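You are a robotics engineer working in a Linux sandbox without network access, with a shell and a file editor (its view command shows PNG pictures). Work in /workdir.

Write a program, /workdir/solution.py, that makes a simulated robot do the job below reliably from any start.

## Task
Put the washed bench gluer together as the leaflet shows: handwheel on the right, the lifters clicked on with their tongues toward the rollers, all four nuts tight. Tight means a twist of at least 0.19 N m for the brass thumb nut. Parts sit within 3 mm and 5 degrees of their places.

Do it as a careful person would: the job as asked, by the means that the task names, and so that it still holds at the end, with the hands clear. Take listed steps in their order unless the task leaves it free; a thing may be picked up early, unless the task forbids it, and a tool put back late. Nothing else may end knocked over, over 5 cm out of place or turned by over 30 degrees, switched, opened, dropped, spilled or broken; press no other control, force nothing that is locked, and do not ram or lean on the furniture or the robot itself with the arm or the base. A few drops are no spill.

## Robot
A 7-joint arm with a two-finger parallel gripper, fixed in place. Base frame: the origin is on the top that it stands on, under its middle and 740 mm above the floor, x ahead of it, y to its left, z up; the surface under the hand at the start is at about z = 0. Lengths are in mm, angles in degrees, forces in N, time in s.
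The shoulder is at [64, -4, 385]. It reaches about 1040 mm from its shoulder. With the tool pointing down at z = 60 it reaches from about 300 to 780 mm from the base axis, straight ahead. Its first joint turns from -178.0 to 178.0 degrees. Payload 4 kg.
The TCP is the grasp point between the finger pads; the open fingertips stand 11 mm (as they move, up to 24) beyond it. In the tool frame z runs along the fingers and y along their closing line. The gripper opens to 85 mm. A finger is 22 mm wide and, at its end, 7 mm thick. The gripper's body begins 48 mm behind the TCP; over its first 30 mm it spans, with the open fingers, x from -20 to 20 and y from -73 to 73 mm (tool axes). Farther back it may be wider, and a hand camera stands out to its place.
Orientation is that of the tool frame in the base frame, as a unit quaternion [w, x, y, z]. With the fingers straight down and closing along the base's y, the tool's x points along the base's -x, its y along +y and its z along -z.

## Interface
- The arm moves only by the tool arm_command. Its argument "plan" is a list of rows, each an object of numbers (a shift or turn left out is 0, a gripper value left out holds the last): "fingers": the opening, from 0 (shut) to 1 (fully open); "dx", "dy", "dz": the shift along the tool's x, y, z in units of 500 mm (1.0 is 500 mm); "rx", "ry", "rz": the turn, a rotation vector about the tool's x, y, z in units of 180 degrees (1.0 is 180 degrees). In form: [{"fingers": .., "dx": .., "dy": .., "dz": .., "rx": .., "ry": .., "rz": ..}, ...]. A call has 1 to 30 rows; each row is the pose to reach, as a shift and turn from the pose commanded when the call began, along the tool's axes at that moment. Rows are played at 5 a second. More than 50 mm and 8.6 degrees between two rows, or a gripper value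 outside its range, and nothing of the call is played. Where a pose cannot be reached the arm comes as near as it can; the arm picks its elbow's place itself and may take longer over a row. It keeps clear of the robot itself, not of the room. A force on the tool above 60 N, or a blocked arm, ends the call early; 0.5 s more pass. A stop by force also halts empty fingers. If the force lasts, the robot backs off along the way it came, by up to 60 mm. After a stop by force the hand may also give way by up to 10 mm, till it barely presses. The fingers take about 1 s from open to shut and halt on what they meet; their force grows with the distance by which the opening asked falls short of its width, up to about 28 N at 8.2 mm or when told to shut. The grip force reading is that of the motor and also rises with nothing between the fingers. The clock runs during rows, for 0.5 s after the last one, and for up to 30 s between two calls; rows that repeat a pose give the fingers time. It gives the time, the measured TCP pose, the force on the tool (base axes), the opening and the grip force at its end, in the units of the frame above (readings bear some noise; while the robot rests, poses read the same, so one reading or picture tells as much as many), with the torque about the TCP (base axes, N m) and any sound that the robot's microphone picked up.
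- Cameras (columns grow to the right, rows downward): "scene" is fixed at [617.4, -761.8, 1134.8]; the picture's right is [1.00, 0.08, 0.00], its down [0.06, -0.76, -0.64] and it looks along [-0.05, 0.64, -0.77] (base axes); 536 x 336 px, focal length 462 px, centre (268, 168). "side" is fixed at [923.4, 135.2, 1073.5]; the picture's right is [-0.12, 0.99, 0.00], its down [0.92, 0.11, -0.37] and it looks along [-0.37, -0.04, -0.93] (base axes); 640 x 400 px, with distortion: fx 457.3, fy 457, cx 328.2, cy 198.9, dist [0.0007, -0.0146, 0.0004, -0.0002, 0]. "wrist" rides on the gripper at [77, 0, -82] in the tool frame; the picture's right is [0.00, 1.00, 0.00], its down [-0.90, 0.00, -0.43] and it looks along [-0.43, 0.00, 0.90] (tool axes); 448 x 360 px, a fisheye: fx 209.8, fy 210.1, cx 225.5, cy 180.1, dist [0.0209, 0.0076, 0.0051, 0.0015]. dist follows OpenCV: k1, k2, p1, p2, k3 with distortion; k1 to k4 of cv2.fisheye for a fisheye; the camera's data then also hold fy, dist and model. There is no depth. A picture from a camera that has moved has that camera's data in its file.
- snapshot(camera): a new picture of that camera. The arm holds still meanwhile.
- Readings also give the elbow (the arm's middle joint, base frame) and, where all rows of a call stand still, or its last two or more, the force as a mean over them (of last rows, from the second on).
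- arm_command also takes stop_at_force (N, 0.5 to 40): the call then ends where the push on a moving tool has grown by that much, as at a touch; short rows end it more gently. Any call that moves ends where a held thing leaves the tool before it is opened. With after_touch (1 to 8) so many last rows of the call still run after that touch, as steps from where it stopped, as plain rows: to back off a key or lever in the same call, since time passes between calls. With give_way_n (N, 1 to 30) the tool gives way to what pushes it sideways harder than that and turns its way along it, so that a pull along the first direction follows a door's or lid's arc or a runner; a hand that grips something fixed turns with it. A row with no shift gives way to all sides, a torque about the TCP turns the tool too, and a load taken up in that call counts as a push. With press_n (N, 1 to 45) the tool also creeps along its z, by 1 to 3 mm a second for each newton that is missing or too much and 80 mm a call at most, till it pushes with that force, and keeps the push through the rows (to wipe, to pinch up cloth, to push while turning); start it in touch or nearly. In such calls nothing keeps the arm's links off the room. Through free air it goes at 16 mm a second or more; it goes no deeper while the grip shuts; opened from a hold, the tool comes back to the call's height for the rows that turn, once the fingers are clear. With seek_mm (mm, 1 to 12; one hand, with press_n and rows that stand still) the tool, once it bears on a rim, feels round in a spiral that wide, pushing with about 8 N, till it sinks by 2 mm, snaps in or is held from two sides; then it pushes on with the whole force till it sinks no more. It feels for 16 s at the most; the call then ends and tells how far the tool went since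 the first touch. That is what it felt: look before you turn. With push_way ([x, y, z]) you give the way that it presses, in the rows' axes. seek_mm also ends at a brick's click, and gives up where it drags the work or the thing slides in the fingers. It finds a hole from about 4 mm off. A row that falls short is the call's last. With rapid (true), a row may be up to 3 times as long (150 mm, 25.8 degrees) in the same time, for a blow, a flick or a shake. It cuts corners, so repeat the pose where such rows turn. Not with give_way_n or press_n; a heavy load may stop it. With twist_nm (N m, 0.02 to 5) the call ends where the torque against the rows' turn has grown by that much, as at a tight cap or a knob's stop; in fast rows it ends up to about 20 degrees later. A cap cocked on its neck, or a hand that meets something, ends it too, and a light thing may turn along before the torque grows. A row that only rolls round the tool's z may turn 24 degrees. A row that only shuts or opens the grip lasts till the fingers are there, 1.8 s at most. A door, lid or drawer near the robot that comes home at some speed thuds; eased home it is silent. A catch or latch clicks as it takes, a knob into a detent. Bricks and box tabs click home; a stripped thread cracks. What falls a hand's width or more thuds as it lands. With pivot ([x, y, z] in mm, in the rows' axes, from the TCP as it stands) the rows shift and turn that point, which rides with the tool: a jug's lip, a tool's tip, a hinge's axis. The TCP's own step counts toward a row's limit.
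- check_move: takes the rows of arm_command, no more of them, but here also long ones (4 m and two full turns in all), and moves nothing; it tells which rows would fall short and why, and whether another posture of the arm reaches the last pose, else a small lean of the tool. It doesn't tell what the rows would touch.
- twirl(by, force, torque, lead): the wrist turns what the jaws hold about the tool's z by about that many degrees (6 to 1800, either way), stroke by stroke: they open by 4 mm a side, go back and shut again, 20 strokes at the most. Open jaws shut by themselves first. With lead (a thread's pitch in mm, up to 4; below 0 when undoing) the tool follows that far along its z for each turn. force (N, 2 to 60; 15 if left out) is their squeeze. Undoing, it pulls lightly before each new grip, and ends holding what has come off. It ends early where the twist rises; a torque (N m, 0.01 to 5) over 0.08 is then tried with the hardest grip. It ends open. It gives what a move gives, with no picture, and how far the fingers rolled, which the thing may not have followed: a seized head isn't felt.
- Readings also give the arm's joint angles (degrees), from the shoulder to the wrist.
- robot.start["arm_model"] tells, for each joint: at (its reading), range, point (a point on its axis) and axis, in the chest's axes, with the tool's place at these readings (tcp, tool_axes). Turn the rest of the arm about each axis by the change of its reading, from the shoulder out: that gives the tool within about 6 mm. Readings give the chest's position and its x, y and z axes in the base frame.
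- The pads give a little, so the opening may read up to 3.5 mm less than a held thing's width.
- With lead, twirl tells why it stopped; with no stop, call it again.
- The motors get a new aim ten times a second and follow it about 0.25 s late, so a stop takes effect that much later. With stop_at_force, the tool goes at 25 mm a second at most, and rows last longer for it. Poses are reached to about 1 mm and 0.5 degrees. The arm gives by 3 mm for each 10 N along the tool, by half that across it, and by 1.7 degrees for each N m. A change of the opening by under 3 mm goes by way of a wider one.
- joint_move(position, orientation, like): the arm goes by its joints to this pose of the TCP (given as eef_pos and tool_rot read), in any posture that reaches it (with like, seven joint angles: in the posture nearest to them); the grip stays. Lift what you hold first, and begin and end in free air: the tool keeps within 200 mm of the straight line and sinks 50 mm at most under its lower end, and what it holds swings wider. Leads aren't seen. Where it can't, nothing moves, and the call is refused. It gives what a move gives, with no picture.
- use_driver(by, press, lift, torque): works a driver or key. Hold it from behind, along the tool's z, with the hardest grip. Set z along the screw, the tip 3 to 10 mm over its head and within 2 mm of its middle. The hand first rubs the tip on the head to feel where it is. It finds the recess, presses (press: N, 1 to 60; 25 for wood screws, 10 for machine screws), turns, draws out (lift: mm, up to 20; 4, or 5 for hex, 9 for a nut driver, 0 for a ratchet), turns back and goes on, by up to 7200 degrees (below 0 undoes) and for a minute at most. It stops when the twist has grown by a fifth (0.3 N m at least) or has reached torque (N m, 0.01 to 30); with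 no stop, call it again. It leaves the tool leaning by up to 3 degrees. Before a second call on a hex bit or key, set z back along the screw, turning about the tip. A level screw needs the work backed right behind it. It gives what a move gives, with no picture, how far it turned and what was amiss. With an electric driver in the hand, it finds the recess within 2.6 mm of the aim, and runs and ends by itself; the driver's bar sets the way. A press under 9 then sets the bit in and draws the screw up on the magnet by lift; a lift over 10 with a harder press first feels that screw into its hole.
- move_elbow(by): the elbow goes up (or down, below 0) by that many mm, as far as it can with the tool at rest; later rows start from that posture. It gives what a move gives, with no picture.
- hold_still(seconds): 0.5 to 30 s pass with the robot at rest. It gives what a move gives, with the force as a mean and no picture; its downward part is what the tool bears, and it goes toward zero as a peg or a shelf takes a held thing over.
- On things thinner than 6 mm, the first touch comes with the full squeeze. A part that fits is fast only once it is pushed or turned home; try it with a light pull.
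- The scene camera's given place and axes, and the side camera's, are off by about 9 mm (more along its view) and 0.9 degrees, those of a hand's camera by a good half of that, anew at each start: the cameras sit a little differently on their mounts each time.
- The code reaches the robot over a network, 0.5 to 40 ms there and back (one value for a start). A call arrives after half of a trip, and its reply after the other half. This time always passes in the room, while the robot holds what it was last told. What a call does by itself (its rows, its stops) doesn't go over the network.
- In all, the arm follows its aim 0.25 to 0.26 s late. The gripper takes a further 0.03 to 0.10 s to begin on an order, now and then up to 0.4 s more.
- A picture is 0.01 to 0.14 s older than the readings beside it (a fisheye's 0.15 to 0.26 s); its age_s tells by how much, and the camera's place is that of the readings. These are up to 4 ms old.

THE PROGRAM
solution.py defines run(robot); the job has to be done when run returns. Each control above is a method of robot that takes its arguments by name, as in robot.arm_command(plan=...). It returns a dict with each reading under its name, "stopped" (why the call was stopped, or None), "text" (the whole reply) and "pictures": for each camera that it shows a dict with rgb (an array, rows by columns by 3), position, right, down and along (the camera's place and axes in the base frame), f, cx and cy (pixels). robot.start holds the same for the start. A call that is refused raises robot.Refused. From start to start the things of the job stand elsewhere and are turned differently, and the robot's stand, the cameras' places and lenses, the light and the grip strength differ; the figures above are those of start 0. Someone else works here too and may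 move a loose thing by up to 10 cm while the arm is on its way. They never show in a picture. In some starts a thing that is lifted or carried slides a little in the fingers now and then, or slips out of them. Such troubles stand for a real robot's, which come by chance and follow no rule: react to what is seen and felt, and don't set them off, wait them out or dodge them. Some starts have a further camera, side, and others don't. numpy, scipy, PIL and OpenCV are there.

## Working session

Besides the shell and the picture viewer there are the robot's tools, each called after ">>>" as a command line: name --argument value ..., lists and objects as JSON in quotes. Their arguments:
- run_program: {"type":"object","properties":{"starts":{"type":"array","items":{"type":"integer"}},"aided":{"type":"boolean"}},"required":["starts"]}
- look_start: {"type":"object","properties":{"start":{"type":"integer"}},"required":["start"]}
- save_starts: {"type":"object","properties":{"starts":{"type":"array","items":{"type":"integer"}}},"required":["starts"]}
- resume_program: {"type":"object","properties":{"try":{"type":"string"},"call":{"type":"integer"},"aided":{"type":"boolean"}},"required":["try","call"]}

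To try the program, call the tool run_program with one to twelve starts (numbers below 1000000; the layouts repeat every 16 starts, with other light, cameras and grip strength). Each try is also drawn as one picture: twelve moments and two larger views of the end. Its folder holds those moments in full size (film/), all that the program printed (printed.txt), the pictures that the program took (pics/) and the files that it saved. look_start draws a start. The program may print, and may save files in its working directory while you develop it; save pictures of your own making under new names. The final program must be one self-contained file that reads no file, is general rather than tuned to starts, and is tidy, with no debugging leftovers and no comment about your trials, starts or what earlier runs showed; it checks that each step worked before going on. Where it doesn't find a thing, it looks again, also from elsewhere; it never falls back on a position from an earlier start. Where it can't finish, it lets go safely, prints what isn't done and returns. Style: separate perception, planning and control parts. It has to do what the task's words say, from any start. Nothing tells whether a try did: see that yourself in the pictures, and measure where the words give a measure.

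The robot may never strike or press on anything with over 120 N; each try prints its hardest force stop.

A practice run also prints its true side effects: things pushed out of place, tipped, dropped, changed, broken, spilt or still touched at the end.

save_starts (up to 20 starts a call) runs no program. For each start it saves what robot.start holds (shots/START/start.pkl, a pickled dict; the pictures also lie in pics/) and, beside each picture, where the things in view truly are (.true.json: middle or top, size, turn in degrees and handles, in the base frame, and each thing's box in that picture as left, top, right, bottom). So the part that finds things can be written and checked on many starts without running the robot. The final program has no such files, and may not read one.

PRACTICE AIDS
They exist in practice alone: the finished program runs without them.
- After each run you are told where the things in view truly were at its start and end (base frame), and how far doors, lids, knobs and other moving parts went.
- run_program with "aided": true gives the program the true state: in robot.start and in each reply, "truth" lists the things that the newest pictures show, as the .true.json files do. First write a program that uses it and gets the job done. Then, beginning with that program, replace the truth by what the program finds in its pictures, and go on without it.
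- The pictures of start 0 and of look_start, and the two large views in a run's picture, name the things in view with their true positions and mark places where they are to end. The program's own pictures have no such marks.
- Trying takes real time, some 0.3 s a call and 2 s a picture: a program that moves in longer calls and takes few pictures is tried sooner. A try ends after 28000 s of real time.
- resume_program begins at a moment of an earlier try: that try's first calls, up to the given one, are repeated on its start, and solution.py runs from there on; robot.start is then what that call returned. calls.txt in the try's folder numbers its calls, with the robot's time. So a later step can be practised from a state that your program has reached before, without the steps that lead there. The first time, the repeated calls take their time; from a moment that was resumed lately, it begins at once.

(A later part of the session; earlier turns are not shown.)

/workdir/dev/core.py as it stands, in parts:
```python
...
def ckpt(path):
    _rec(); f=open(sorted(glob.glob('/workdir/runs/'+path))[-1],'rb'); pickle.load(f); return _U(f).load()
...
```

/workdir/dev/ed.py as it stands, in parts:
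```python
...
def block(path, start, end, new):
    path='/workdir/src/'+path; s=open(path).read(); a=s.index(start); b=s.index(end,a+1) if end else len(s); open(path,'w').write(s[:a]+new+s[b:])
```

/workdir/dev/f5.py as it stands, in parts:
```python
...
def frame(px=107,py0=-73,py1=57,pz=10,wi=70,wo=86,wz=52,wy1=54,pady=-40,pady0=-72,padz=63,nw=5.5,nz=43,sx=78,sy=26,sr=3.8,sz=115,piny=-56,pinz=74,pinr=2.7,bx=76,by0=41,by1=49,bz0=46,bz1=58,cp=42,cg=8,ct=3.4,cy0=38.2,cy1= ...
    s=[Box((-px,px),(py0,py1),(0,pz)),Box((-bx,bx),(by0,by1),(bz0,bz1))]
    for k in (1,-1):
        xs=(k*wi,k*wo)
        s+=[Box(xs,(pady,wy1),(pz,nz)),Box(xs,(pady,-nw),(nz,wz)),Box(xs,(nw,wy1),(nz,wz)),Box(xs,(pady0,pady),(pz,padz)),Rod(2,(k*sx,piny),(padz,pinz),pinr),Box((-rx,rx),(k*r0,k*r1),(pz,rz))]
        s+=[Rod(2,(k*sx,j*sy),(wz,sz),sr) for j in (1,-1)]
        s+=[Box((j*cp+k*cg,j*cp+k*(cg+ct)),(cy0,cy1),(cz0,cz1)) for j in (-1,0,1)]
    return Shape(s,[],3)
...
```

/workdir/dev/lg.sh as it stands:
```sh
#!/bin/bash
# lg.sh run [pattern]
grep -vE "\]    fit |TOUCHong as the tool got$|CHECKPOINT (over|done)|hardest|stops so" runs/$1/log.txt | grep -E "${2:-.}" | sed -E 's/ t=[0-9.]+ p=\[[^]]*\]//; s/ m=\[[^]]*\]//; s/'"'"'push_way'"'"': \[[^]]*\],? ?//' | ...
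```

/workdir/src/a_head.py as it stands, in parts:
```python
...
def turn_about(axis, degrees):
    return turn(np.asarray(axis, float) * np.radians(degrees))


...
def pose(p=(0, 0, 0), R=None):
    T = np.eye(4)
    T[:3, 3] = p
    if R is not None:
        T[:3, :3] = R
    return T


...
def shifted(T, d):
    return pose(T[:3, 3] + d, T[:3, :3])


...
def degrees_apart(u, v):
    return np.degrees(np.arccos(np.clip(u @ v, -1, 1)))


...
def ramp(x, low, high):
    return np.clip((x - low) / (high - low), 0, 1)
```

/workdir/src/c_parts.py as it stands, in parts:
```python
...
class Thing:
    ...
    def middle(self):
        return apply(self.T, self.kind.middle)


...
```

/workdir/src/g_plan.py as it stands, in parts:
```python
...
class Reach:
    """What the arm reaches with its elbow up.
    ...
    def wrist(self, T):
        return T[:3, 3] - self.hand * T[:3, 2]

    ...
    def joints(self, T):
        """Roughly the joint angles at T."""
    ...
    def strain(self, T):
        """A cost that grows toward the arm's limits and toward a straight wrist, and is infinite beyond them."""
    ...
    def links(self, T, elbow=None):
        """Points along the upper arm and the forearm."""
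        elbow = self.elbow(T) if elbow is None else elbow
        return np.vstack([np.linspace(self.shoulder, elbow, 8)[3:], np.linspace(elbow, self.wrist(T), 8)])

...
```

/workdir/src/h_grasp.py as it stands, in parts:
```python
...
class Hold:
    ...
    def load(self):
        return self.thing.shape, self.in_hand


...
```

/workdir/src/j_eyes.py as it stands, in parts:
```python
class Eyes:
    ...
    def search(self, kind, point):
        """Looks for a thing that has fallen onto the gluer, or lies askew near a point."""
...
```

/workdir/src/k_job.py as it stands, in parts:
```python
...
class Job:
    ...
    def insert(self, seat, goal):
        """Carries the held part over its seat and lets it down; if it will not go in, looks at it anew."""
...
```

```bash
cd /workdir; cat dev/core.py; cat dev/ed.py dev/m.py; cat dev/t23.py
```

```text
import glob, pickle, json, time, sys, os
os.environ['OMP_NUM_THREADS']='1'; os.environ['OPENBLAS_NUM_THREADS']='1'
for _f in sorted(glob.glob('/workdir/src/*.py')): exec(compile(open(_f).read(),_f,'exec'))
np.set_printoptions(suppress=True,precision=2,linewidth=170)
from vw import save, grid
def draw(view,things,scale=1.0,color=(255,40,0),im=None):
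    if im is None: im=cv2.resize(view.rgb.astype(np.uint8),None,fx=scale,fy=scale,interpolation=cv2.INTER_CUBIC)
    for t in things:
        P,_,w=visible_edges(t.shape,t.T,view,())
        for u in (view.project(apply(t.T,P))+.5)*scale-.5: cv2.circle(im,tuple((u*8).round().astype(int)),4,color,-1,cv2.LINE_AA,3)
    return im
def truths(s):
    seen={}
    for f in glob.glob(f'/workdir/shots/{s}/pics/*.true.json'):
        for t in json.load(open(f))['things']: seen[(t['name'],tuple(t['centre']))]=t
    return list(seen.values())
def load(run):
    d=pickle.load(open(f'/workdir/runs/{run}/shots.pkl','rb'))
    V=[]
    for s in d['shots']:
        v=View(s['pic'],s['last']['gripper_width'] if s['cam']=='wrist' else None); v.tag=s['tag']; v.shot=s; V.append(v)
    return d,V
RUNS={s:f'010_start{s}' for s in (0,1,2,3,4,5,7)}; RUNS.update({s:f'011_start{s}' for s in (6,9,11,12,13,14,15)})
def calibrated(run):
    d,V=load(run); cache=f'/workdir/runs/{run}/cal.pkl'
    if os.path.exists(cache): T,mount,offset,tone=pickle.load(open(cache,'rb'))
    else:
        start=[View(p,85 if c=='wrist' else None) for c,p in d['start']['pictures'].items()]
        F=find_frame(V[0],guess_frames(start,(300,0),800)[0][:3,3]); tone=bench_tone_around(V[0],F)
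        offset=np.median([np.array(v.shot['last']['eef_pos'])-v.tool[:3,3] for v in V],0)
        S=[F]; mount,T=solve_mount(S,offset)
        for v in V[2:]+V[1:2]:
            v.correct(mount,offset,5)
            if evidence(FRAME.shape,T,[v])[2]<.6: continue
            f=sight_frame(v,T)
            if f.score>.6: S.append(f); mount,T=solve_mount(S,offset)
            else: print('weak',v.tag,f.score)
        pickle.dump((T,mount,offset,tone),open(cache,'wb'))
    for v in V: v.bench=tone; v.correct(mount,offset)
    return d,V,Thing(FRAME,T),mount,offset
def all_truth(d):
    seen={}
    for tr in [d['start'].get('truth')]+[s['truth'] for s in d['shots']]:
        for t in tr or []: seen[(t['name'],tuple(np.round(np.array(t['centre'])/8)))]=t
    out=[]
    for t in seen.values():
        if not any(o['name']==t['name'] and np.linalg.norm(np.subtract(o['centre'],t['centre']))<6 for o in out): out.append(t)
    return out
KINDS={'glue trough':TROUGH,'brass glue roller':GLUE_ROLLER,'rubber feed roller':FEED_ROLLER,'blue bearing block':BLOCK,'black top strap':STRAP,'feed table':TABLE,'brass thumb nut':NUT,'white sheet lifter':LIFTER,'roller rest':ROLLER_REST,'feed table rest':TABLE_REST,'leaflet':LEAFLET}
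def true_thing(t):
    k=KINDS[t['name']]; yaw=t['yaw']+(90 if k.spin is X else 0)
    return Thing(k,flat_pose(*t['centre'],yaw)@pose(-k.middle*(k is not GLUE_ROLLER)))
def zoom(v,things,centre,width,size=300):
    c=v.project(np.array([centre],float))[0]; k=size/(width*v.focus[0]/np.linalg.norm(v.eye-centre))
    M=np.array([[k,0,size/2-k*c[0]],[0,k,size/2-k*c[1]]]); im=cv2.warpAffine(v.rgb,M,(size,size),flags=cv2.INTER_CUBIC).clip(0,255).astype(np.uint8)
    for n,t in enumerate(things):
        P,_,w=visible_edges(t.shape,t.T,v,())
        for u in v.project(apply(t.T,P))*k+M[:,2]: cv2.circle(im,tuple((u*8).round().astype(int)),5,[(255,0,0),(0,255,0),(0,120,255)][n%3],-1,cv2.LINE_AA,3)
    return im
def _rec():
    if 'restore' not in globals(): exec(compile(open('/workdir/dev/rec.py').read(),'rec','exec'),globals())
def ckpt(path):
    _rec(); f=open(sorted(glob.glob('/workdir/runs/'+path))[-1],'rb'); pickle.load(f); return _U(f).load()
def shot(run,n,job=None):
    job=job or ckpt(run+'/c_*survey.pkl')[0]
    s=pickle.load(open(f'/workdir/runs/{run}/s_{n:04d}.pkl','rb')); v=View(s['pic'],s['last']['gripper_width'],job.eyes.tone); v.correct(job.eyes.mount,job.eyes.offset); v.shot=s; return v
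def sub(path, old, new):
    path='/workdir/src/'+path; s=open(path).read(); assert s.count(old)==1, (path, s.count(old), old); open(path,'w').write(s.replace(old,new))
def block(path, start, end, new):
    path='/workdir/src/'+path; s=open(path).read(); a=s.index(start); b=s.index(end,a+1) if end else len(s); open(path,'w').write(s[:a]+new+s[b:])
import sys,glob,cv2,numpy as np
fs=[f for a in sys.argv[2:] for f in sorted(glob.glob('/workdir/runs/'+a))]
c=int(sys.argv[1]); ims=[cv2.imread(f) for f in fs]; h,w=ims[0].shape[:2]; k=min(1,1400/c/w); ims=[cv2.resize(i,(int(w*k),int(h*k)),interpolation=cv2.INTER_AREA) for i in ims]
while len(ims)%c: ims.append(ims[0]*0)
cv2.imwrite('/workdir/v/a.png',np.vstack([np.hstack(ims[i:i+c]) for i in range(0,len(ims),c)]))
from core import *
# wrist angles vs readings; regrasp chains
job,_=ckpt('030_start7/c_*done13.pkl'); R=job.arm.reach
for n in ():
    s=pickle.load(open(f'/workdir/runs/030_start7/s_{n:04d}.pkl','rb'))['last']; w,x,y,z=s['tool_rot']; T=pose(s['eef_pos'],Rotation.from_quat([x,y,z,w]).as_matrix())
    print(np.round(s['joint angles']),R.joints(T).round())
for run in sys.argv[1:]:
    job,_=ckpt(run+'/c_*done1.pkl'); sc,pl=job.scene,job.planner
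    for t in sc.things(): t.missed_from=[]
    for seat in (SEATS[2],SEATS[6],SEATS[9],SEATS[11]):
        kind=seat.kind; t0=[t for t in sc.loose if t.kind is kind][0]
        for li,lie in enumerate(kind.lies[1:]):
            t1=time.time(); t=Thing(kind,flat_pose(*t0.middle[:2],0,yaw_of(t0.T))@lie); sc.loose.remove(t0); sc.loose.append(t); chain=[]
            for _ in range(5):
                if pl.to_seat(t,seat): chain.append('SEAT'); break
                c=pl.to_bench(t,seat)
                if not c: chain.append('NONE'); break
                h,g=c; chain.append(f'{h.grip.width:.0f}:{degrees_apart(h.tool[:3,2],-Z):.0f}>{degrees_apart((h.eased(g)@inverse(h.in_hand))[:3,2],-Z):.0f}{g[2,:3].round()+0}'); t.T=g
            print(run,kind.name,lie[2,:3].round()+0,*chain,round(time.time()-t1),flush=True); sc.loose.remove(t); sc.loose.append(t0)
```

```bash
cd /workdir; dev/lg.sh 032_start19 'hover|TROUBLE|put down|DROP|CHECK|found|search|frame|rest|grip|held' 170 | head -90; ls runs/032_start19 | grep -v '^s_\|^o_' 
```

```text
[54] frame [ 441.88 -145.09    0.  ] 135.17 mount [-4.43 -3.79  6.3 ] [-0.29  1.08  0.27]
[54] [('leaflet', 0.87), ('table', 0.87), ('roller', 0.81), ('roller', 0.85), ('trough', 0.78), ('rest', 0.8), ('rest', 0.89), ('block', 0.95), ('block', 0.94), ('lifter'
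[55] CHECKPOINT survey
[68] hover glue trough [ 702.01 -229.61   16.05] moved 2.91 0.13 score 0.86
[74] grip 3.3 2.0 off [-0.21  0.24 -0.06] force 23.8
[77] held 0.76 w 2.8 force [-0.3 -0.8 -2. ]
[82] held 0.85 w 2.8 force [-0.4 -0.1 -2.2]
[109] hover glue roller [ 658.98 -330.98   24.69] moved 0.66 0.25 score 0.89
[114] grip 39.5 40.0 off [0.03 0.51 0.47] force 28.0
[117] held 0.71 w 39.5 force [ 0.  -0.7 -3.8]
[121] held 0.81 w 39.5 force [-0.4  0.2 -3.5]
[148] hover sheet lifter [590.76 -86.47  12.03] moved 0.67 0.27 score 0.86
[154] grip 14.1 14.0 off [-0.03  1.02 -0.31] force 27.1
[157] held 0.73 w 14.1 force [-0.5 -0.2  0. ]
[162] held 0.92 w 14.1 force [-0.5  0.7 -0.2]
[187] hover sheet lifter [613.51 -25.38  11.96] moved 0.2 0.24 score 0.86
[193] grip 14.4 14.0 off [-0.39 -0.34  0.59] force 27.5
[196] held 0.92 w 14.4 force [ 0.4  0.4 -0.2]
[201] held 0.91 w 14.4 force [ 0.8 -0.4  0.4]
   [207] arm_comm 3 {'press_n': 9.0, 'seek_mm': 3.0} f=[0.0, 0.8, 0.0] w=14.4 q7=-76 the tool went since the first touch: [0.0, 1.0, -9.8] | heard: snap | stopped in row 
[228] hover sheet lifter [539.88  33.83  11.95] moved 0.19 0.22 score 0.87
[233] grip 13.7 14.0 off [-0.59  0.18  0.57] force 27.7
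[236] held 0.75 w 13.7 force [ 0.9 -0.3  0.2]
[240] put down at -0.33 [0.1 0.3 0.5] eased 0.0 [0. 0. 1.]
[247] hover sheet lifter [547.93 -28.09  11.99] moved 0.31 0.03 score 0.9
[253] grip 14.0 14.0 off [-0.29  0.32  0.53] force 27.5
[256] held 0.88 w 14.0 force [ 0.   0.2 -0.2]
[261] put down at -0.49 [ 0.1 -0.3 -0.3] eased 0.0 [0. 0. 1.]
[268] hover sheet lifter [ 441.51 -288.64   12.  ] moved 0.83 0.38 score 0.88
[272] grip 13.7 14.0 off [0.01 0.14 0.23] force 28.1
[275] held 0.72 w 13.7 force [0.2 0.2 0. ]
[280] put down at 0.02 [-0.3 -0.3  0.4] eased 0.0 [0. 0. 1.]
[287] hover sheet lifter [548.04 -27.49  12.  ] moved 0.83 0.07 score 0.91
[291] grip 13.9 14.0 off [0.42 0.25 0.13] force 27.9
[294] held 0.66 w 13.9 force [-0.3  0.8  0.4]
[299] put down at -0.02 [-0.8 -0.3  0.6] eased 0.0 [0. 0. 1.]
[306] hover sheet lifter [ 441.67 -288.79   12.  ] moved 1.05 0.43 score 0.92
[310] grip 14.0 14.0 off [-0.31  0.26 -0.78] force 27.9
[313] held 0.75 w 14.0 force [-0.3 -0.5  0.4]
[318] put down at 2.3 [0.  0.3 0.2] eased 0.0 [0. 0. 1.]
[325] hover sheet lifter [547.47 -27.47  12.  ] moved 0.76 0.2 score 0.93
[331] grip 14.0 14.0 off [ 0.04  0.63 -0.57] force 28.1
[334] held 0.9 w 14.0 force [-0.4  0.2  0.2]
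   [336] arm_comm 16 {} f=[-0.2, 0.0, -0.1] w=0.2 q7=47 heard: thud | stopped in row 16: the held thing left the tool; the commanded pose is now the measured one
[336] TROUBLE the arm stopped on its way: stopped in row 16: the held thing left the tool; the commanded pose is now the measured one
[346] hover sheet lifter [ 547.66 -119.35   14.1 ] moved 3.82 9.88 score 0.95
[350] hover sheet lifter [ 548.04 -119.34   14.08] moved 0.49 0.41 score 0.92
[355] grip 23.7 24.0 off [-0.48 -0.38  0.14] force 27.8
[358] held 0.81 w 23.7 force [-0.7  0.1 -0.3]
[362] put down at -0.81 [ 0.6 -0.3  0.1] eased 0.0 [-1.  0.  0.]
[369] hover sheet lifter [546.31 -27.12   7.02] moved 1.73 0.59 score 0.95
[374] grip 40.9 41.0 off [ 0.05 -0.38  0.07] force 27.2
[377] held 0.87 w 40.9 force [0.2 0.1 0.6]
[384] put down at -0.69 [ 1.  -0.6 -0.3] eased 12.26 [0. 0. 1.]
[392] hover sheet lifter [515.03  88.32  11.98] moved 0.33 0.02 score 0.9
[398] grip 14.1 14.0 off [ 0.33 -0.12  1.24] force 28.2
[401] held 0.9 w 14.1 force [-0.2  0.  -1.4]
[406] put down at -0.28 [0.6 0.4 0. ] eased 0.0 [0. 0. 1.]
[413] hover sheet lifter [548.16 -27.49  12.  ] moved 0.88 0.03 score 0.83
[418] grip 13.9 14.0 off [0.21 0.56 0.33] force 27.6
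[421] held 0.72 w 13.9 force [0.5 0.9 0. ]
[426] put down at 0.04 [-0.5 -0.4 -0.1] eased 0.0 [0. 0. 1.]
[433] hover sheet lifter [ 441.71 -288.52   12.02] moved 0.96 0.29 score 0.89
[439] grip 14.0 14.0 off [ 0.24 -0.35  0.51] force 27.8
[442] held 0.74 w 14.0 force [ 0.4  0.4 -0.5]
   [446] arm_comm 8 {'stop_at_force': 3.0} f=[-0.2, 0.4, 0.1] w=0.3 q7=83 stopped in row 2: the held thing left the tool; the commanded pose is now the measured one
[446] put down at 39.92 [-0.2  0.4  0.1] eased 0.0 [0. 0. 1.]
[453] hover sheet lifter [548.04 -28.2   11.98] moved 0.5 0.5 score 0.93
[457] grip 14.0 14.0 off [0.   0.03 0.35] force 27.8
[460] held 0.59 w 14.0 force [ 0.5 -0.9  0.7]
[465] put down at 0.37 [0.7 0.1 0.6] eased 0.0 [0. 0. 1.]
[468] TROUBLE the sheet lifter cannot be held as it needs to be
[472] hover sheet lifter [ 441.21 -288.37   12.02] moved 0.51 0.89 score 0.91
[478] grip 14.1 14.0 off [0.1  0.02 1.1 ] force 28.1
[481] held 0.7 w 14.1 force [-0.2 -1.1  0.1]
[486] put down at 1.0 [ 0.2 -0.2  0.1] eased 0.0 [0. 0. 1.]
[493] hover sheet lifter [548.35 -28.92  12.  ] moved 0.95 0.41 score 0.9
[499] grip 13.7 14.0 off [0.08 0.67 0.11] force 27.9
[502] held 0.86 w 13.7 force [-0.2  0.  -0.6]
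[507] put down at 0.02 [ 0.1  0.2 -0.4] eased 0.0 [0. 0. 1.]
[514] hover sheet lifter [ 442.12 -287.94   12.03] moved 1.42 0.29 score 0.91
[518] grip 13.7 14.0 off [-0.25 -0.73  0.39] force 28.2
[521] held 0.73 w 13.7 force [-0.3  0.1  0.3]
[526] put down at 0.05 [-0.7 -0.1  0.8] eased 0.0 [0. 0. 1.]
[533] hover sheet lifter [547.77 -27.63  12.  ] moved 0.61 0.26 score 0.93
[539] grip 14.1 14.0 off [-0.12 -0.28  0.22] force 27.5
[542] held 0.73 w 14.1 force [-0.2  0.2  0. ]
[547] put down at 0.21 [0.5 0.3 0.6] eased 0.0 [0. 0. 1.]
[554] hover sheet lifter [ 440.35 -288.7    12.02] moved 0.6 0.13 score 0.92
[560] grip 14.0 14.0 off [-0.4   0.61 -0.69] force 28.2
c_0055_survey.pkl
c_0083_over0.pkl
c_0095_done0.pkl
c_0122_over1.pkl
c_0133_done1.pkl
c_0163_over2.pkl
c_0173_done2.pkl
c_0202_over3.pkl
c_0214_done3.pkl
calls.txt
film
film.png
log.txt
pics
printed.txt
solution.py
```

```bash
cd /workdir; cat > dev/t24.py <<'E'
from core import *
job,_=ckpt('032_start19/c_*done3.pkl'); sc,pl=job.scene,job.planner
print([(t.kind.name,t.middle.round(),round(t.score,2)) for t in sc.loose]); 
F=sc.frame.T; seat=SEATS[4]
for seat in SEATS:
    G=F@seat.place; out=[]
    for roll in (0,90,180,270):
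        T=pose(G[:3,3]+20*Z,F[:3,:3]@turn_about(Z,roll)@Reach.DOWN); out.append((round(job.arm.reach.strain(T),1),round(job.arm.reach.strain(shifted(T,60*Z)),1)))
    print(seat.kind.name,out, round(np.linalg.norm(job.arm.reach.wrist(T)-job.arm.reach.shoulder)), job.arm.reach.joints(T).round())
E
cd dev; python t24.py
```

```text
[('feed table', array([327., 204.,   9.]), np.float64(0.87)), ('feed roller', array([ 618., -390.,   24.]), np.float64(0.92)), ('roller rest', array([ 639., -359.,   14.]), np.float64(0.88)), ('feed table rest', array([201., -25.,   6.]), np.float64(0.89)), ('bearing block', array([ 374., -191.,   17.]), np.float64(0.95)), ('bearing block', array([382.,  44.,  17.]), np.float64(0.94)), ('sheet lifter', array([540.,  34.,  12.]), np.float64(0.82)), ('thumb nut', array([489., -11.,   6.]), np.float64(0.85)), ('thumb nut', array([247., 120.,   6.]), np.float64(0.92)), ('thumb nut', array([464.,  50.,   6.]), np.float64(0.91)), ('thumb nut', array([413., 153.,   6.]), np.float64(0.89)), ('top strap', array([293., -47.,   6.]), np.float64(0.95)), ('top strap', array([ 385., -181.,    5.]), np.float64(0.69))]
glue trough [(inf, np.float64(3.5)), (inf, np.float64(1.1)), (inf, np.float64(1.1)), (inf, np.float64(1.1))] 411 [-21.  52.   0. 114.  -0.  14.  66.]
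glue roller [(np.float64(4.4), np.float64(2.4)), (np.float64(2.0), np.float64(0.0)), (np.float64(2.0), np.float64(0.0)), (np.float64(2.0), np.float64(0.0))] 409 [-21.  47.   0. 114.  -0.  19.  66.]
sheet lifter [(np.float64(5.7), np.float64(2.9)), (np.float64(2.8), np.float64(0.0)), (np.float64(2.8), np.float64(0.0)), (np.float64(2.8), np.float64(0.0))] 393 [-27.  46.   0. 117.  -0.  17.  72.]
sheet lifter [(inf, inf), (np.float64(1.0), np.float64(0.0)), (np.float64(1.0), np.float64(0.0)), (np.float64(1.0), np.float64(0.0))] 433 [-29.  48.   0. 110.  -0.  23.  74.]
sheet lifter [(inf, np.float64(4.2)), (inf, np.float64(1.5)), (inf, np.float64(1.5)), (inf, np.float64(1.5))] 353 [-25.  44.   0. 125.  -0.  11.  70.]
feed table [(np.float64(2.2), np.float64(1.8)), (np.float64(0.3), np.float64(0.0)), (np.float64(0.3), np.float64(0.0)), (np.float64(0.3), np.float64(0.0))] 435 [-14.  46.   0. 109.  -0.  25.  59.]
bearing block [(np.float64(2.7), np.float64(2.7)), (np.float64(0.0), np.float64(0.0)), (np.float64(0.0), np.float64(0.0)), (np.float64(0.0), np.float64(0.0))] 481 [-25.  50.   0. 100.  -0.  30.  70.]
bearing block [(inf, np.float64(3.7)), (inf, np.float64(1.8)), (inf, np.float64(1.8)), (inf, np.float64(1.8))] 339 [-15.  43.   0. 127.  -0.   9.  61.]
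feed roller [(np.float64(3.0), np.float64(2.4)), (np.float64(0.6), np.float64(0.0)), (np.float64(0.6), np.float64(0.0)), (np.float64(0.6), np.float64(0.0))] 409 [-21.  42.   0. 114.  -0.  24.  66.]
top strap [(np.float64(2.7), np.float64(2.7)), (np.float64(0.0), np.float64(0.0)), (np.float64(0.0), np.float64(0.0)), (np.float64(0.0), np.float64(0.0))] 482 [-25.  46.   0. 100.  -0.  34.  70.]
top strap [(inf, np.float64(1.9)), (inf, np.float64(0.0)), (inf, np.float64(0.0)), (inf, np.float64(0.0))] 340 [-15.  37.   0. 127.  -0.  15.  61.]
thumb nut [(np.float64(3.0), np.float64(3.0)), (np.float64(0.0), np.float64(0.0)), (np.float64(0.0), np.float64(0.0)), (np.float64(0.0), np.float64(0.0))] 475 [-28.  44.   0. 101.  -0.  35.  73.]
thumb nut [(np.float64(3.6), np.float64(1.6)), (np.float64(2.0), np.float64(0.0)), (np.float64(2.0), np.float64(0.0)), (np.float64(2.0), np.float64(0.0))] 355 [-12.  36.   0. 125.  -0.  19.  57.]
thumb nut [(inf, np.float64(2.3)), (inf, np.float64(0.0)), (inf, np.float64(0.0)), (inf, np.float64(0.0))] 330 [-19.  35.   0. 129.  -0.  16.  65.]
thumb nut [(np.float64(2.5), np.float64(2.5)), (np.float64(0.0), np.float64(0.0)), (np.float64(0.0), np.float64(0.0)), (np.float64(0.0), np.float64(0.0))] 492 [-22.  46.   0.  97.  -0.  37.  67.]
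```

```bash
cd /workdir; python - <<'E'
import pickle
s=pickle.load(open('shots/0/start.pkl','rb')); m=s['arm_model']
for k in m: print(k,m[k])
E
grep -n "leant\|leaning\|links" runs/0[23]*/log.txt | cut -c1-220 | head -20; diff <(sed -n '/class Reach/,/class Space/p' src_030/g_plan.py) <(sed -n '/class Reach/,/class Space/p' src/g_plan.py)
```

```text
at [48.66, 15.61, -6.1, 93.09, 1.72, 71.39, 124.92]
range [[-175.0, 175.0], [-126.0, 126.0], [-175.0, 175.0], [2.0, 145.0], [-175.0, 175.0], [-117.0, 117.0], [-175.0, 175.0]]
point [[60.0, 0.0, -128.3], [64.0, -3.6, 0.0], [106.2, 34.7, 202.7], [138.4, 80.9, 405.5], [246.3, 246.6, 339.2], [303.6, 329.0, 305.4], [303.4, 329.2, 137.9]]
axis [[0.0, 0.0, 1.0], [-0.7508, 0.6605, 0.0], [-0.1777, -0.202, -0.9631], [-0.8142, 0.5799, 0.0286], [-0.5424, -0.7772, 0.319], [-0.82, 0.5723, 0.0001], [0.0, -0.0002, 1.0]]
slides [False, False, False, False, False, False, False]
tcp [303.4, 329.2, -4.1]
tool_axes [[-1.0, 0.0, 0.0], [0.0, 1.0, 0.0002], [0.0, 0.0002, -1.0]]
runs/023_start3/log.txt:86:   [278] arm_comm 18 {} t=414.3 p=[371.9, -219.2, 127.0] f=[0.6, 0.1, 0.8] m=[-0.02, 0.02, -0.02] w=85.3 q7=86 the upper arm leant on something, up to 73 N | hardest press of base, trunk or arm
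runs/023_start3/log.txt:88:   [279] move_elb 0 {'by': 70.233432426852} t=428.1 p=[371.5, -218.9, 126.7] f=[-0.3, 0.2, -0.1] m=[0.0, -0.01, -0.02] w=85.3 q7=120 the upper arm leant on something, up to 15 N
runs/024_start3/log.txt:11:the upper arm leant on something, up to 73 N
runs/030_start7/log.txt:369:   [875] arm_comm 6 {} t=1281.8 p=[442.7, 320.6, 133.6] f=[-2.2, 1.1, -2.3] m=[-0.06, -0.22, -0.02] w=25.0 q7=-127 the forearm leant on something, up to 68 N | hardest press of base, trunk or 
runs/030_start7/log.txt:371:   [876] hold_sti 0 {'seconds': 0.5} t=1282.8 p=[443.2, 320.1, 134.4] f=[-0.4, 1.5, -1.3] m=[-0.06, -0.13, -0.03] w=25.0 q7=-127 the forearm leant on something, up to 35 N
runs/030_start7/log.txt:372:   [877] arm_comm 8 {'stop_at_force': 15.0} t=1284.9 p=[442.9, 320.1, 171.7] f=[-0.9, 0.7, 0.2] m=[-0.01, 0.02, 0.0] w=25.0 q7=-122 the forearm leant on something, up to 32 N
runs/030_start7/log.txt:377:   [893] joint_mo 0 {'position': [416.3371293443902, 311.6332177226228, 390.00000000000006], 'orientation': [0.0, 0.8583172825935598, 0.5131193256945282, 0.0], 'like': [41.16322324780503, 23.4
runs/030_start7/log.txt:379:   [896] arm_comm 6 {} t=1316.9 p=[443.8, 302.8, 289.2] f=[-0.7, 0.3, -0.2] m=[-0.03, -0.01, 0.0] w=84.9 q7=-140 the upper arm leant on something, up to 51 N
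runs/030_start7/log.txt:381:   [897] arm_comm 6 {} t=1318.7 p=[451.7, 296.8, 281.4] f=[0.4, 0.1, -0.6] m=[0.01, 0.03, -0.02] w=84.9 q7=-137 the upper arm leant on something, up to 68 N | hardest press of base, trunk or a
9c9,10
<     NEAREST, FARTHEST, MOST_ROLL, MOST_BEND = 258.0, 722.0, np.radians(163), 108.0
---
>     NEAREST, FARTHEST = 258.0, 722.0
>     MOST_SWING, LEAST_BEND, MOST_BEND, MOST_ROLL = 85.0, 16.0, 108.0, 163.0
44a46,54
>     def joints(self, T):
>         """Roughly the joint angles at T."""
>         bearing, *_, roll = np.degrees(self.coordinates(T))
>         elbow, outward = self.elbow(T), turn_about(Z, bearing)
>         upper, fore = (np.degrees(np.arctan2(d @ outward[:, 0], d[2])) for d in (elbow - self.shoulder, self.wrist(T) - elbow))
>         R = (outward @ turn_about(Y, fore)).T @ T[:3, :3]
>         swing, bend, twist = np.degrees([np.arctan2(R[1, 2], R[0, 2]), np.arccos(np.clip(R[2, 2], -1, 1)), np.arctan2(R[2, 1], -R[2, 0])])
>         return np.array([bearing, upper, 0, (fore - upper) % 360, -swing, bend, roll + (-twist - roll) % 360 - 180])
> 
46c56
<         """A cost that grows toward the arm's limits, and is infinite beyond them."""
---
>         """A cost that grows toward the arm's limits and toward a straight wrist, and is infinite beyond them."""
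50,53c60,61
<         bearing, _, _, sideways, _, roll = self.coordinates(T)
<         bend = degrees_apart(unit(self.wrist(T) - self.elbow(T)), T[:3, 2])
<         spare = np.degrees(self.MOST_ROLL - abs(roll) - 0.6 * abs(sideways))
<         if spare < 0 or bend > self.MOST_BEND or abs(bearing) > 2.6:
---
>         bearing, _, _, _, swing, bend, roll = np.abs(self.joints(T))
>         if bearing > 150 or swing > self.MOST_SWING or not self.LEAST_BEND < bend < self.MOST_BEND or roll > self.MOST_ROLL:
55,63c63,64
<         return 3 * ramp(spare, 35, 0) + 2 * ramp(span, self.FARTHEST - 25, self.FARTHEST) + 2 * ramp(span, 290, 258)
< 
<     def joints(self, T):
<         """Roughly the joint angles at T."""
<         bearing, *_, roll = np.degrees(self.coordinates(T))
<         upper, fore = unit(self.elbow(T) - self.shoulder), unit(self.wrist(T) - self.elbow(T))
<         slopes = [np.degrees(np.arctan2(d @ turn_about(Z, bearing)[:, 0], d[2])) for d in (upper, fore, T[:3, 2])]
<         bends = (np.diff(slopes) + 180) % 360 - 180
<         return [float(a) for a in (bearing, slopes[0], 0, bends[0], 0, bends[1], roll)]
---
>         return (3 * ramp(self.MOST_ROLL - roll, 35, 0) + 3 * ramp(bend - self.LEAST_BEND, 10, 0) + ramp(self.MOST_SWING - swing, 35, 0)
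>                 + 2 * ramp(self.FARTHEST - span, 25, 0) + 2 * ramp(span - self.NEAREST, 32, 0))
```

```bash
cd /workdir; grep -h "elbow [0-9]" runs/032_*/log.txt | python -c "
import sys,re,numpy as np
rows=[]
for l in sys.stdin:
    m=re.search(r'miss ([\d.]+) off ([\d.]+) room \[(.*?)\] q \[(.*?)\]',l)
    if m: rows.append((float(m[1]),float(m[2]),min(map(float,m[3].split())),*map(float,m[4].split())))
r=np.array(rows); print(len(r)); print(np.percentile(r[:,:3],[0,1,5,50,95,99,100],axis=0).round()); print(np.percentile(r[:,3:],[0,1,5,50,95,99,100],axis=0).round())
print(r[np.argsort(-r[:,0])[:15]].round())
"; cat dev/t8.py
```

```text
484
[[  0.   1.  33.]
 [  1.   2.  46.]
 [  2.   4.  75.]
 [  5.  37. 150.]
 [ 13. 133. 207.]
 [ 17. 162. 250.]
 [ 33. 168. 260.]]
[[ -85.   -4.  -50.   25.  -72.   12. -139.]
 [ -70.   14.  -44.   26.  -50.   19. -120.]
 [ -35.   26.  -36.   38.  -37.   23. -102.]
 [  22.   45.    0.   98.    0.   41.   18.]
 [  66.   71.   37.  131.   32.   70.  117.]
 [  81.   80.   43.  141.   42.   82.  126.]
 [  87.   81.   50.  141.   52.   95.  139.]]
[[ 33.   6.  43.  83.  25.   0. 136.   0.  20. -48.]
 [ 25.  22.  46.  82.  24.  -7. 137.   8.  19. -75.]
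 [ 20.   9. 202.  12.  77.  13.  26. -13.  78. -46.]
 [ 19. 113. 158.  22.  56.  33.  93. -38.  48.  28.]
 [ 18.  24.  49.  80.  24.  -8. 137.  10.  20. -76.]
 [ 17.  60. 203.  11.  77.  28.  47. -24.  95.  10.]
 [ 17.  41.  54.  46.   8. -46. 133. -14.  19. -39.]
 [ 16.  97. 132.  29.  80. -34.  51.   6.  15.  77.]
 [ 16.  36. 178.  18.  69. -17.  36.  16.  77.  66.]
 [ 15.   9. 212.  -2.  58.  -0.  59.   0.  63. -47.]
 [ 15.   4. 179.  17.  67.   7.  36.  -6.  76. -69.]
 [ 15.  37. 157.  29.  81. -19.  27.  29.  34.  86.]
 [ 15.  11. 201.   3.  57.  -2.  60.   2.  63.  46.]
 [ 15.  18. 110.  53.  67.  -7.  37.   7.  76. -50.]
 [ 15.  29. 199.   4.  58.  13.  59. -12.  64. -40.]]
from core import *
def scene_of(s):
    st=pickle.load(open(f'/workdir/shots/{s}/start.pkl','rb'))
    tr=truths(s); u=[]
    for t in tr:
        if not any(o['name']==t['name'] and np.linalg.norm(np.subtract(o['centre'],t['centre']))<6 for o in u): u.append(t)
    sc=Scene()
    if s in RUNS:
        d,V,F,mount,offset=calibrated(RUNS[s]); u=all_truth(d)
    else: return None,None
    sc.frame=F; sc.fixed.append(F)
    for t in u:
        if t['name'] in KINDS:
            th=true_thing(t)
            if th.kind is GLUE_ROLLER: th.T=th.T@pose((-5.75,0,0))
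            (sc.fixed if th.kind is LEAFLET else sc.loose).append(th)
    sc.map_bare_bench(V)
    return sc,Reach(st)
def lean(T): return degrees_apart(T[:3,2],-Z)
for s in map(int,sys.argv[1:]):
    sc,reach=scene_of(s); pl=Planner(reach,sc); out=[]
    for seat in SEATS:
        t0=time.time(); c=[t for t in sc.loose if t.kind is seat.kind]
        if not c: out.append('none'); continue
        th=c[0]; txt=seat.kind.name.split()[-1][:4]+':'
        if pl.in_the_way(th): txt+='UNDER '
        if gap(th.shape,shifted(th.T,10*Z),sc.fixed[0],5)<3: txt+='STAND '
        for k in range(3):
            p=pl.to_seat(th,seat)
            if p: txt+=f'g{th.kind.grips.index(p[0].grip)} l{lean(p[0].tool):.0f}/{lean(p[1]@inverse(p[0].in_hand)):.0f} c{p[0].cost:.0f}'; break
            p=pl.to_bench(th)
            if not p: txt+='FAIL'; break
            txt+=f'stage(r{np.linalg.norm(th.middle[:2]):.0f} l{lean(p[0].tool):.0f} c{p[0].cost:.0f}) '; th.T=p[1]
        out.append(txt+(f' {time.time()-t0:.0f}s' if time.time()-t0>4 else ''))
        sc.loose.remove(th); sc.fitted.append(Thing(th.kind,sc.frame.T@seat.place))
    print(s,len(sc.bare),' | '.join(out),flush=True)
```

```bash
cd /workdir; sed -n 355,385p runs/030_start7/log.txt | cut -c1-230; grep -n "^87[0-9]\|^86[5-9]" runs/030_start7/calls.txt | cut -c1-200
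```

```text
[837] down [-0.03  0.65  3.77] []
[843] confirm 0.89 rise 0.15 1.03
[846] CHECKPOINT done13
[848] elbow 12 12 miss 1.15 off 95.48 room [285.79 185.4  174.65]
[854] elbow 24 24 miss 5.69 off 50.46 room [238.65 144.21 180.78]
[858] elbow 16 16 miss 7.35 off 9.94 room [272.91 189.2  106.24]
[860] hover thumb nut [848.99 298.63   5.9 ] moved 0.38 0.18 score 0.95
[866] grip 25.0 24.2 off [ 0.34  0.35 -0.36] force 22.8
[869]    fit 0.73 [-0.6  0.   0. ] 0.0
[869]    fit 0.86 [-3.28 -0.    3.28] -6.51
[869] held 0.78 w 25.0 force [-0.1 -0.1 -0.6]
[871] elbow 23 32 miss 5.97 off 129.41 room [47.51 55.72 71.27]
[873] elbow 3 9 miss 4.4 off 146.87 room [10.44 37.38 62.8 ]
   [874] move_elb 0 {'by': 39.62114778206342} t=1280.7 p=[446.8, 329.7, 130.8] f=[0.0, 0.0, 0.2] m=[-0.02, -0.01, 0.0] w=25.0 q7=-126 out of reach, approached as far as the arm can: row 1
   [875] arm_comm 6 {} t=1281.8 p=[442.7, 320.6, 133.6] f=[-2.2, 1.1, -2.3] m=[-0.06, -0.22, -0.02] w=25.0 q7=-127 the forearm leant on something, up to 68 N | hardest press of base, trunk or arm so far: 67 N | stops so far: 1 | s
[875] TROUBLE the arm stopped on its way: stopped in row 4: the arm was blocked (forearm on something outside); the commanded pose is now the measured one
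   [876] hold_sti 0 {'seconds': 0.5} t=1282.8 p=[443.2, 320.1, 134.4] f=[-0.4, 1.5, -1.3] m=[-0.06, -0.13, -0.03] w=25.0 q7=-127 the forearm leant on something, up to 35 N
   [877] arm_comm 8 {'stop_at_force': 15.0} t=1284.9 p=[442.9, 320.1, 171.7] f=[-0.9, 0.7, 0.2] m=[-0.01, 0.02, 0.0] w=25.0 q7=-122 the forearm leant on something, up to 32 N
[880] elbow 12 12 miss 58.33 off 116.57 room [216.88 167.88  84.81]
   [883] arm_comm 11 {'stop_at_force': 2.5} t=1295.7 p=[410.0, 307.5, 28.7] f=[0.5, 1.5, 0.1] m=[-0.02, 0.0, 0.0] w=25.0 q7=-150 stopped in row 11: TOUCHong as the tool got
[883] put down at -2.69 [0.5 1.5 0.1]
[889] elbow 15 15 miss 129.44 off 247.42 room [ 15.64  60.52 100.82]
   [893] joint_mo 0 {'position': [416.3371293443902, 311.6332177226228, 390.00000000000006], 'orientation': [0.0, 0.8583172825935598, 0.5131193256945282, 0.0], 'like': [41.16322324780503, 23.401391853061575, 0.0, 79.72234060128449
[895] elbow 3 17 miss 3.02 off 360.29 room [-21.85  42.95 109.25]
   [896] arm_comm 6 {} t=1316.9 p=[443.8, 302.8, 289.2] f=[-0.7, 0.3, -0.2] m=[-0.03, -0.01, 0.0] w=84.9 q7=-140 the upper arm leant on something, up to 51 N
[896] elbow 3 14 miss 6.36 off 368.23 room [-27.95  42.86 101.88]
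   [897] arm_comm 6 {} t=1318.7 p=[451.7, 296.8, 281.4] f=[0.4, 0.1, -0.6] m=[0.01, 0.03, -0.02] w=84.9 q7=-137 the upper arm leant on something, up to 68 N | hardest press of base, trunk or arm so far: 82 N | stops so far: 3 | st
[897] TROUBLE the arm stopped on its way: stopped in row 3: the arm was blocked (upper arm on something outside); the commanded pose is now the measured one
[901] elbow 14 14 miss 7.57 off 14.52 room [228.21 139.09 128.02]
[903] hover thumb nut [416.84 311.5    5.91] moved 0.56 0.0 score 0.9
[907] grip 24.8 24.2 off [-0.04 -0.5   0.12] force 22.7
865:865 1265.8 s arm_command
866:866 1267.3 s arm_command
867:867 1269.0 s arm_command
868:868 1270.2 s hold_still
869:869 1270.2 s snapshot
870:870 1270.4 s check_move
871:871 1274.7 s arm_command
872:872 1278.1 s move_elbow
873:873 1279.8 s arm_command
874:874 1280.7 s move_elbow
875:875 1281.8 s arm_command
876:876 1282.8 s hold_still
877:877 1284.9 s arm_command
878:878 1287.4 s move_elbow
879:879 1287.5 s check_move
```

```bash
cd /workdir; cat > /tmp/p.py <<'E'
import sys; sys.path.insert(0,'/workdir/dev')
from ed import *
block('g_plan.py','        swing, bend, twist = np.degrees','    def links(self','''        side = 1 if R[0, 2] >= 0 else -1
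        swing, twist = np.degrees([np.arctan2(side * R[1, 2], side * R[0, 2]), np.arctan2(side * R[2, 1], -side * R[2, 0])])
        return np.array([bearing, upper, 0, (fore - upper) % 360, -swing, side * degrees_apart(R[:, 2], Z),
                         roll + (-twist - roll) % 360 - 180])

    def strain(self, T):
        """A cost that grows toward the arm's limits and toward a straight wrist, and is infinite beyond them.

        With the wrist nearly straight or bent backward, the tool must not lean out of the arm's plane.
        """
        span = np.linalg.norm(self.wrist(T) - self.shoulder)
        if not self.NEAREST <= span <= self.FARTHEST:
            return np.inf
        bearing, _, _, _, swing, bend, roll = self.joints(T)
        sideways = abs(bend * np.sin(np.radians(swing)))
        if (abs(bearing) > 150 or abs(swing) > self.MOST_SWING or abs(roll) > self.MOST_ROLL
                or not -20 < bend < self.MOST_BEND or (bend < self.LEAST_BEND and sideways > 4)):
            return np.inf
        return (3 * ramp(self.MOST_ROLL - abs(roll), 35, 0) + 9 * ramp(bend - self.LEAST_BEND, 10, -20)
                + ramp(self.MOST_SWING - abs(swing), 35, 0) + 2 * ramp(self.FARTHEST - span, 25, 0) + 2 * ramp(span - self.NEAREST, 32, 0))

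''')
E
python /tmp/p.py; cd dev; python t24.py | tail -15 | sed 's/np.float64//g'; cd ..; dev/lg.sh 032_start21 . 190 | grep -v "elbow [0-9]" | head -70; ls runs/032_start21/o_* | xargs -n1 basename | tr '\n' ' '
```

```text
glue trough [((5.9), (3.5)), ((3.5), (1.1)), ((3.5), (1.1)), ((3.5), (1.1))] 411 [-21.  52.   0. 114.  -0.  14.  66.]
glue roller [((4.4), (2.4)), ((2.0), (0.0)), ((2.0), (0.0)), ((2.0), (0.0))] 409 [-21.  47.   0. 114.  -0.  19.  66.]
sheet lifter [((5.7), (2.9)), ((2.8), (0.0)), ((2.8), (0.0)), ((2.8), (0.0))] 393 [-27.  46.   0. 117.  -0.  17.  72.]
sheet lifter [(inf, inf), ((1.0), (0.0)), ((1.0), (0.0)), ((1.0), (0.0))] 433 [-29.  48.   0. 110.  -0.  23.  74.]
sheet lifter [((7.3), (4.2)), ((4.5), (1.5)), ((4.5), (1.5)), ((4.5), (1.5))] 353 [-25.  44.   0. 125.  -0.  11.  70.]
feed table [((2.2), (1.8)), ((0.3), (0.0)), ((0.3), (0.0)), ((0.3), (0.0))] 435 [-14.  46.   0. 109.  -0.  25.  59.]
bearing block [((2.7), (2.7)), ((0.0), (0.0)), ((0.0), (0.0)), ((0.0), (0.0))] 481 [-25.  50.   0. 100.  -0.  30.  70.]
bearing block [((6.9), (3.7)), ((5.0), (1.8)), ((5.0), (1.8)), ((5.0), (1.8))] 339 [-15.  43.   0. 127.  -0.   9.  61.]
feed roller [((3.0), (2.4)), ((0.6), (0.0)), ((0.6), (0.0)), ((0.6), (0.0))] 409 [-21.  42.   0. 114.  -0.  24.  66.]
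top strap [((2.7), (2.7)), ((0.0), (0.0)), ((0.0), (0.0)), ((0.0), (0.0))] 482 [-25.  46.   0. 100.  -0.  34.  70.]
top strap [((5.2), (1.9)), ((3.2), (0.0)), ((3.2), (0.0)), ((3.2), (0.0))] 340 [-15.  37.   0. 127.  -0.  15.  61.]
thumb nut [((3.0), (3.0)), ((0.0), (0.0)), ((0.0), (0.0)), ((0.0), (0.0))] 475 [-28.  44.   0. 101.  -0.  35.  73.]
thumb nut [((3.6), (1.6)), ((2.0), (0.0)), ((2.0), (0.0)), ((2.0), (0.0))] 355 [-12.  36.   0. 125.  -0.  19.  57.]
thumb nut [((5.3), (2.3)), ((3.0), (0.0)), ((3.0), (0.0)), ((3.0), (0.0))] 330 [-19.  35.   0. 129.  -0.  16.  65.]
thumb nut [((2.5), (2.5)), ((0.0), (0.0)), ((0.0), (0.0)), ((0.0), (0.0))] 492 [-22.  46.   0.  97.  -0.  37.  67.]
[71] frame [491.54 194.41   0.02] 45.18 mount [ 4.55 -0.21 -5.07] [ 1.47 -0.18  0.1 ]
[71] [('leaflet', 0.76), ('table', 0.84), ('roller', 0.79), ('roller', 0.8), ('trough', 0.83), ('rest', 0.83), ('rest', 0.89), ('block', 0.83), ('lifter', 0.85), ('lifter', 0.81), ('lifter',
[72] CHECKPOINT survey
[85] hover glue trough [ 321.87 -159.17   14.31] moved 1.03 0.23 score 0.79
[89] grip 3.1 2.0 off [-0.68  0.23 -0.07] force 32.6
[92] held 0.54 w 3.1 force [-0.5 -0.6 -2.2]
[96] put down at 1.12 [-0.5  0.2 -1.8] eased 0.0 [0. 0. 1.]
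[103] hover glue trough [ 427.42 -123.76   13.89] moved 1.52 0.4 score 0.63
[109] grip 2.6 2.0 off [-0.22 -0.12 -0.51] force 32.3
[112] held 0.5 w 2.6 force [-0.4  0.2 -2.1]
[117] held 0.73 w 2.6 force [ 0.5  0.1 -2.3]
[121] down [ 1.63  0.41 40.51] []
   [122] arm_comm 3 {'press_n': 9.0, 'seek_mm': 3.0} f=[0.8, 0.5, -2.3] w=2.6 q7=18 the tool went since the first touch: [-1.4, -0.6, -19.7] | stopped in row 3: it sank and bears again, or i
[122] seek [ 3.12  0.62 18.72]
[127] held 0.55 w 2.6 force [-0.4 -0.7 -2.6]
[131] down [-0.42 -0.1  38.24] []
   [132] arm_comm 3 {'press_n': 9.0, 'seek_mm': 3.0} f=[0.8, -0.5, -2.6] w=2.6 q7=15 the tool went since the first touch: [-1.5, -0.1, -17.9] | stopped in row 3: it sank and bears again, or 
[132] seek [ 2.71  0.71 17.92]
[137] held 0.56 w 2.6 force [ 0.8  0.2 -2.4]
[142] down [ 1.31  0.15 40.84] []
   [143] arm_comm 3 {'press_n': 9.0, 'seek_mm': 3.0} f=[0.3, 0.5, -1.3] w=2.6 q7=14 the tool went since the first touch: [-2.5, -1.0, -19.4] | stopped in row 3: it sank and bears again, or i
[143] seek [ 2.32  0.79 18.77]
[144] TROUBLE the glue trough will not go onto its seat
[150] put down at 10.78 [-0.3 -0.8 -1. ] eased 0.0 [0. 0. 1.]
[178] search glue trough [-32.14 123.14  27.  ] 1.2
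[195] found 0.82 [377.79 249.41  14.51] [ 0.01  0.01 -1.  ]
[199] TROUBLE the fingers cannot get at the glue trough
Traceback (most recent call last):
  File "solution.py", line 2128, in place
    goal = self.fetch(seat)
  File "solution.py", line 2015, in fetch
    raise Trouble(f"the fingers cannot get at the {(cover or thing).kind.name}")
<run_path>.Trouble: the fingers cannot get at the glue trough
During handling of the above exception, another exception occurred:
Traceback (most recent call last):
  File "solution.py", line 2269, in run
    try: end = main(r) or end
               ~~~~^^^
  File "solution.py", line 2316, in run
    job.fit(seat)
    ~~~~~~~^^^^^^
  File "solution.py", line 2146, in fit
    self.place(seat)
    ~~~~~~~~~~^^^^^^
  File "solution.py", line 2133, in place
    log("TROUBLE", trouble)
    ~~~^^^^^^^^^^^^^^^^^^^^
  File "solution.py", line 2203, in log
    if TROUBLES[0] > TROUBLES[1]: raise RuntimeError(f'gave up: {a}')
                                  ^^^^^^^^^^^^^^^^^^^^^^^^^^^^^^^^^^^
RuntimeError: gave up: ('TROUBLE', Trouble('the fingers cannot get at the glue trough'))
o_0092.png o_0112.png o_0117.png o_0127.png o_0137.png o_0195f2.png o_0195f3.png o_0195f4.png 
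```

```bash
cd /workdir; python dev/m.py 4 032_start21/o_*.png
```

```text
(no output)
```

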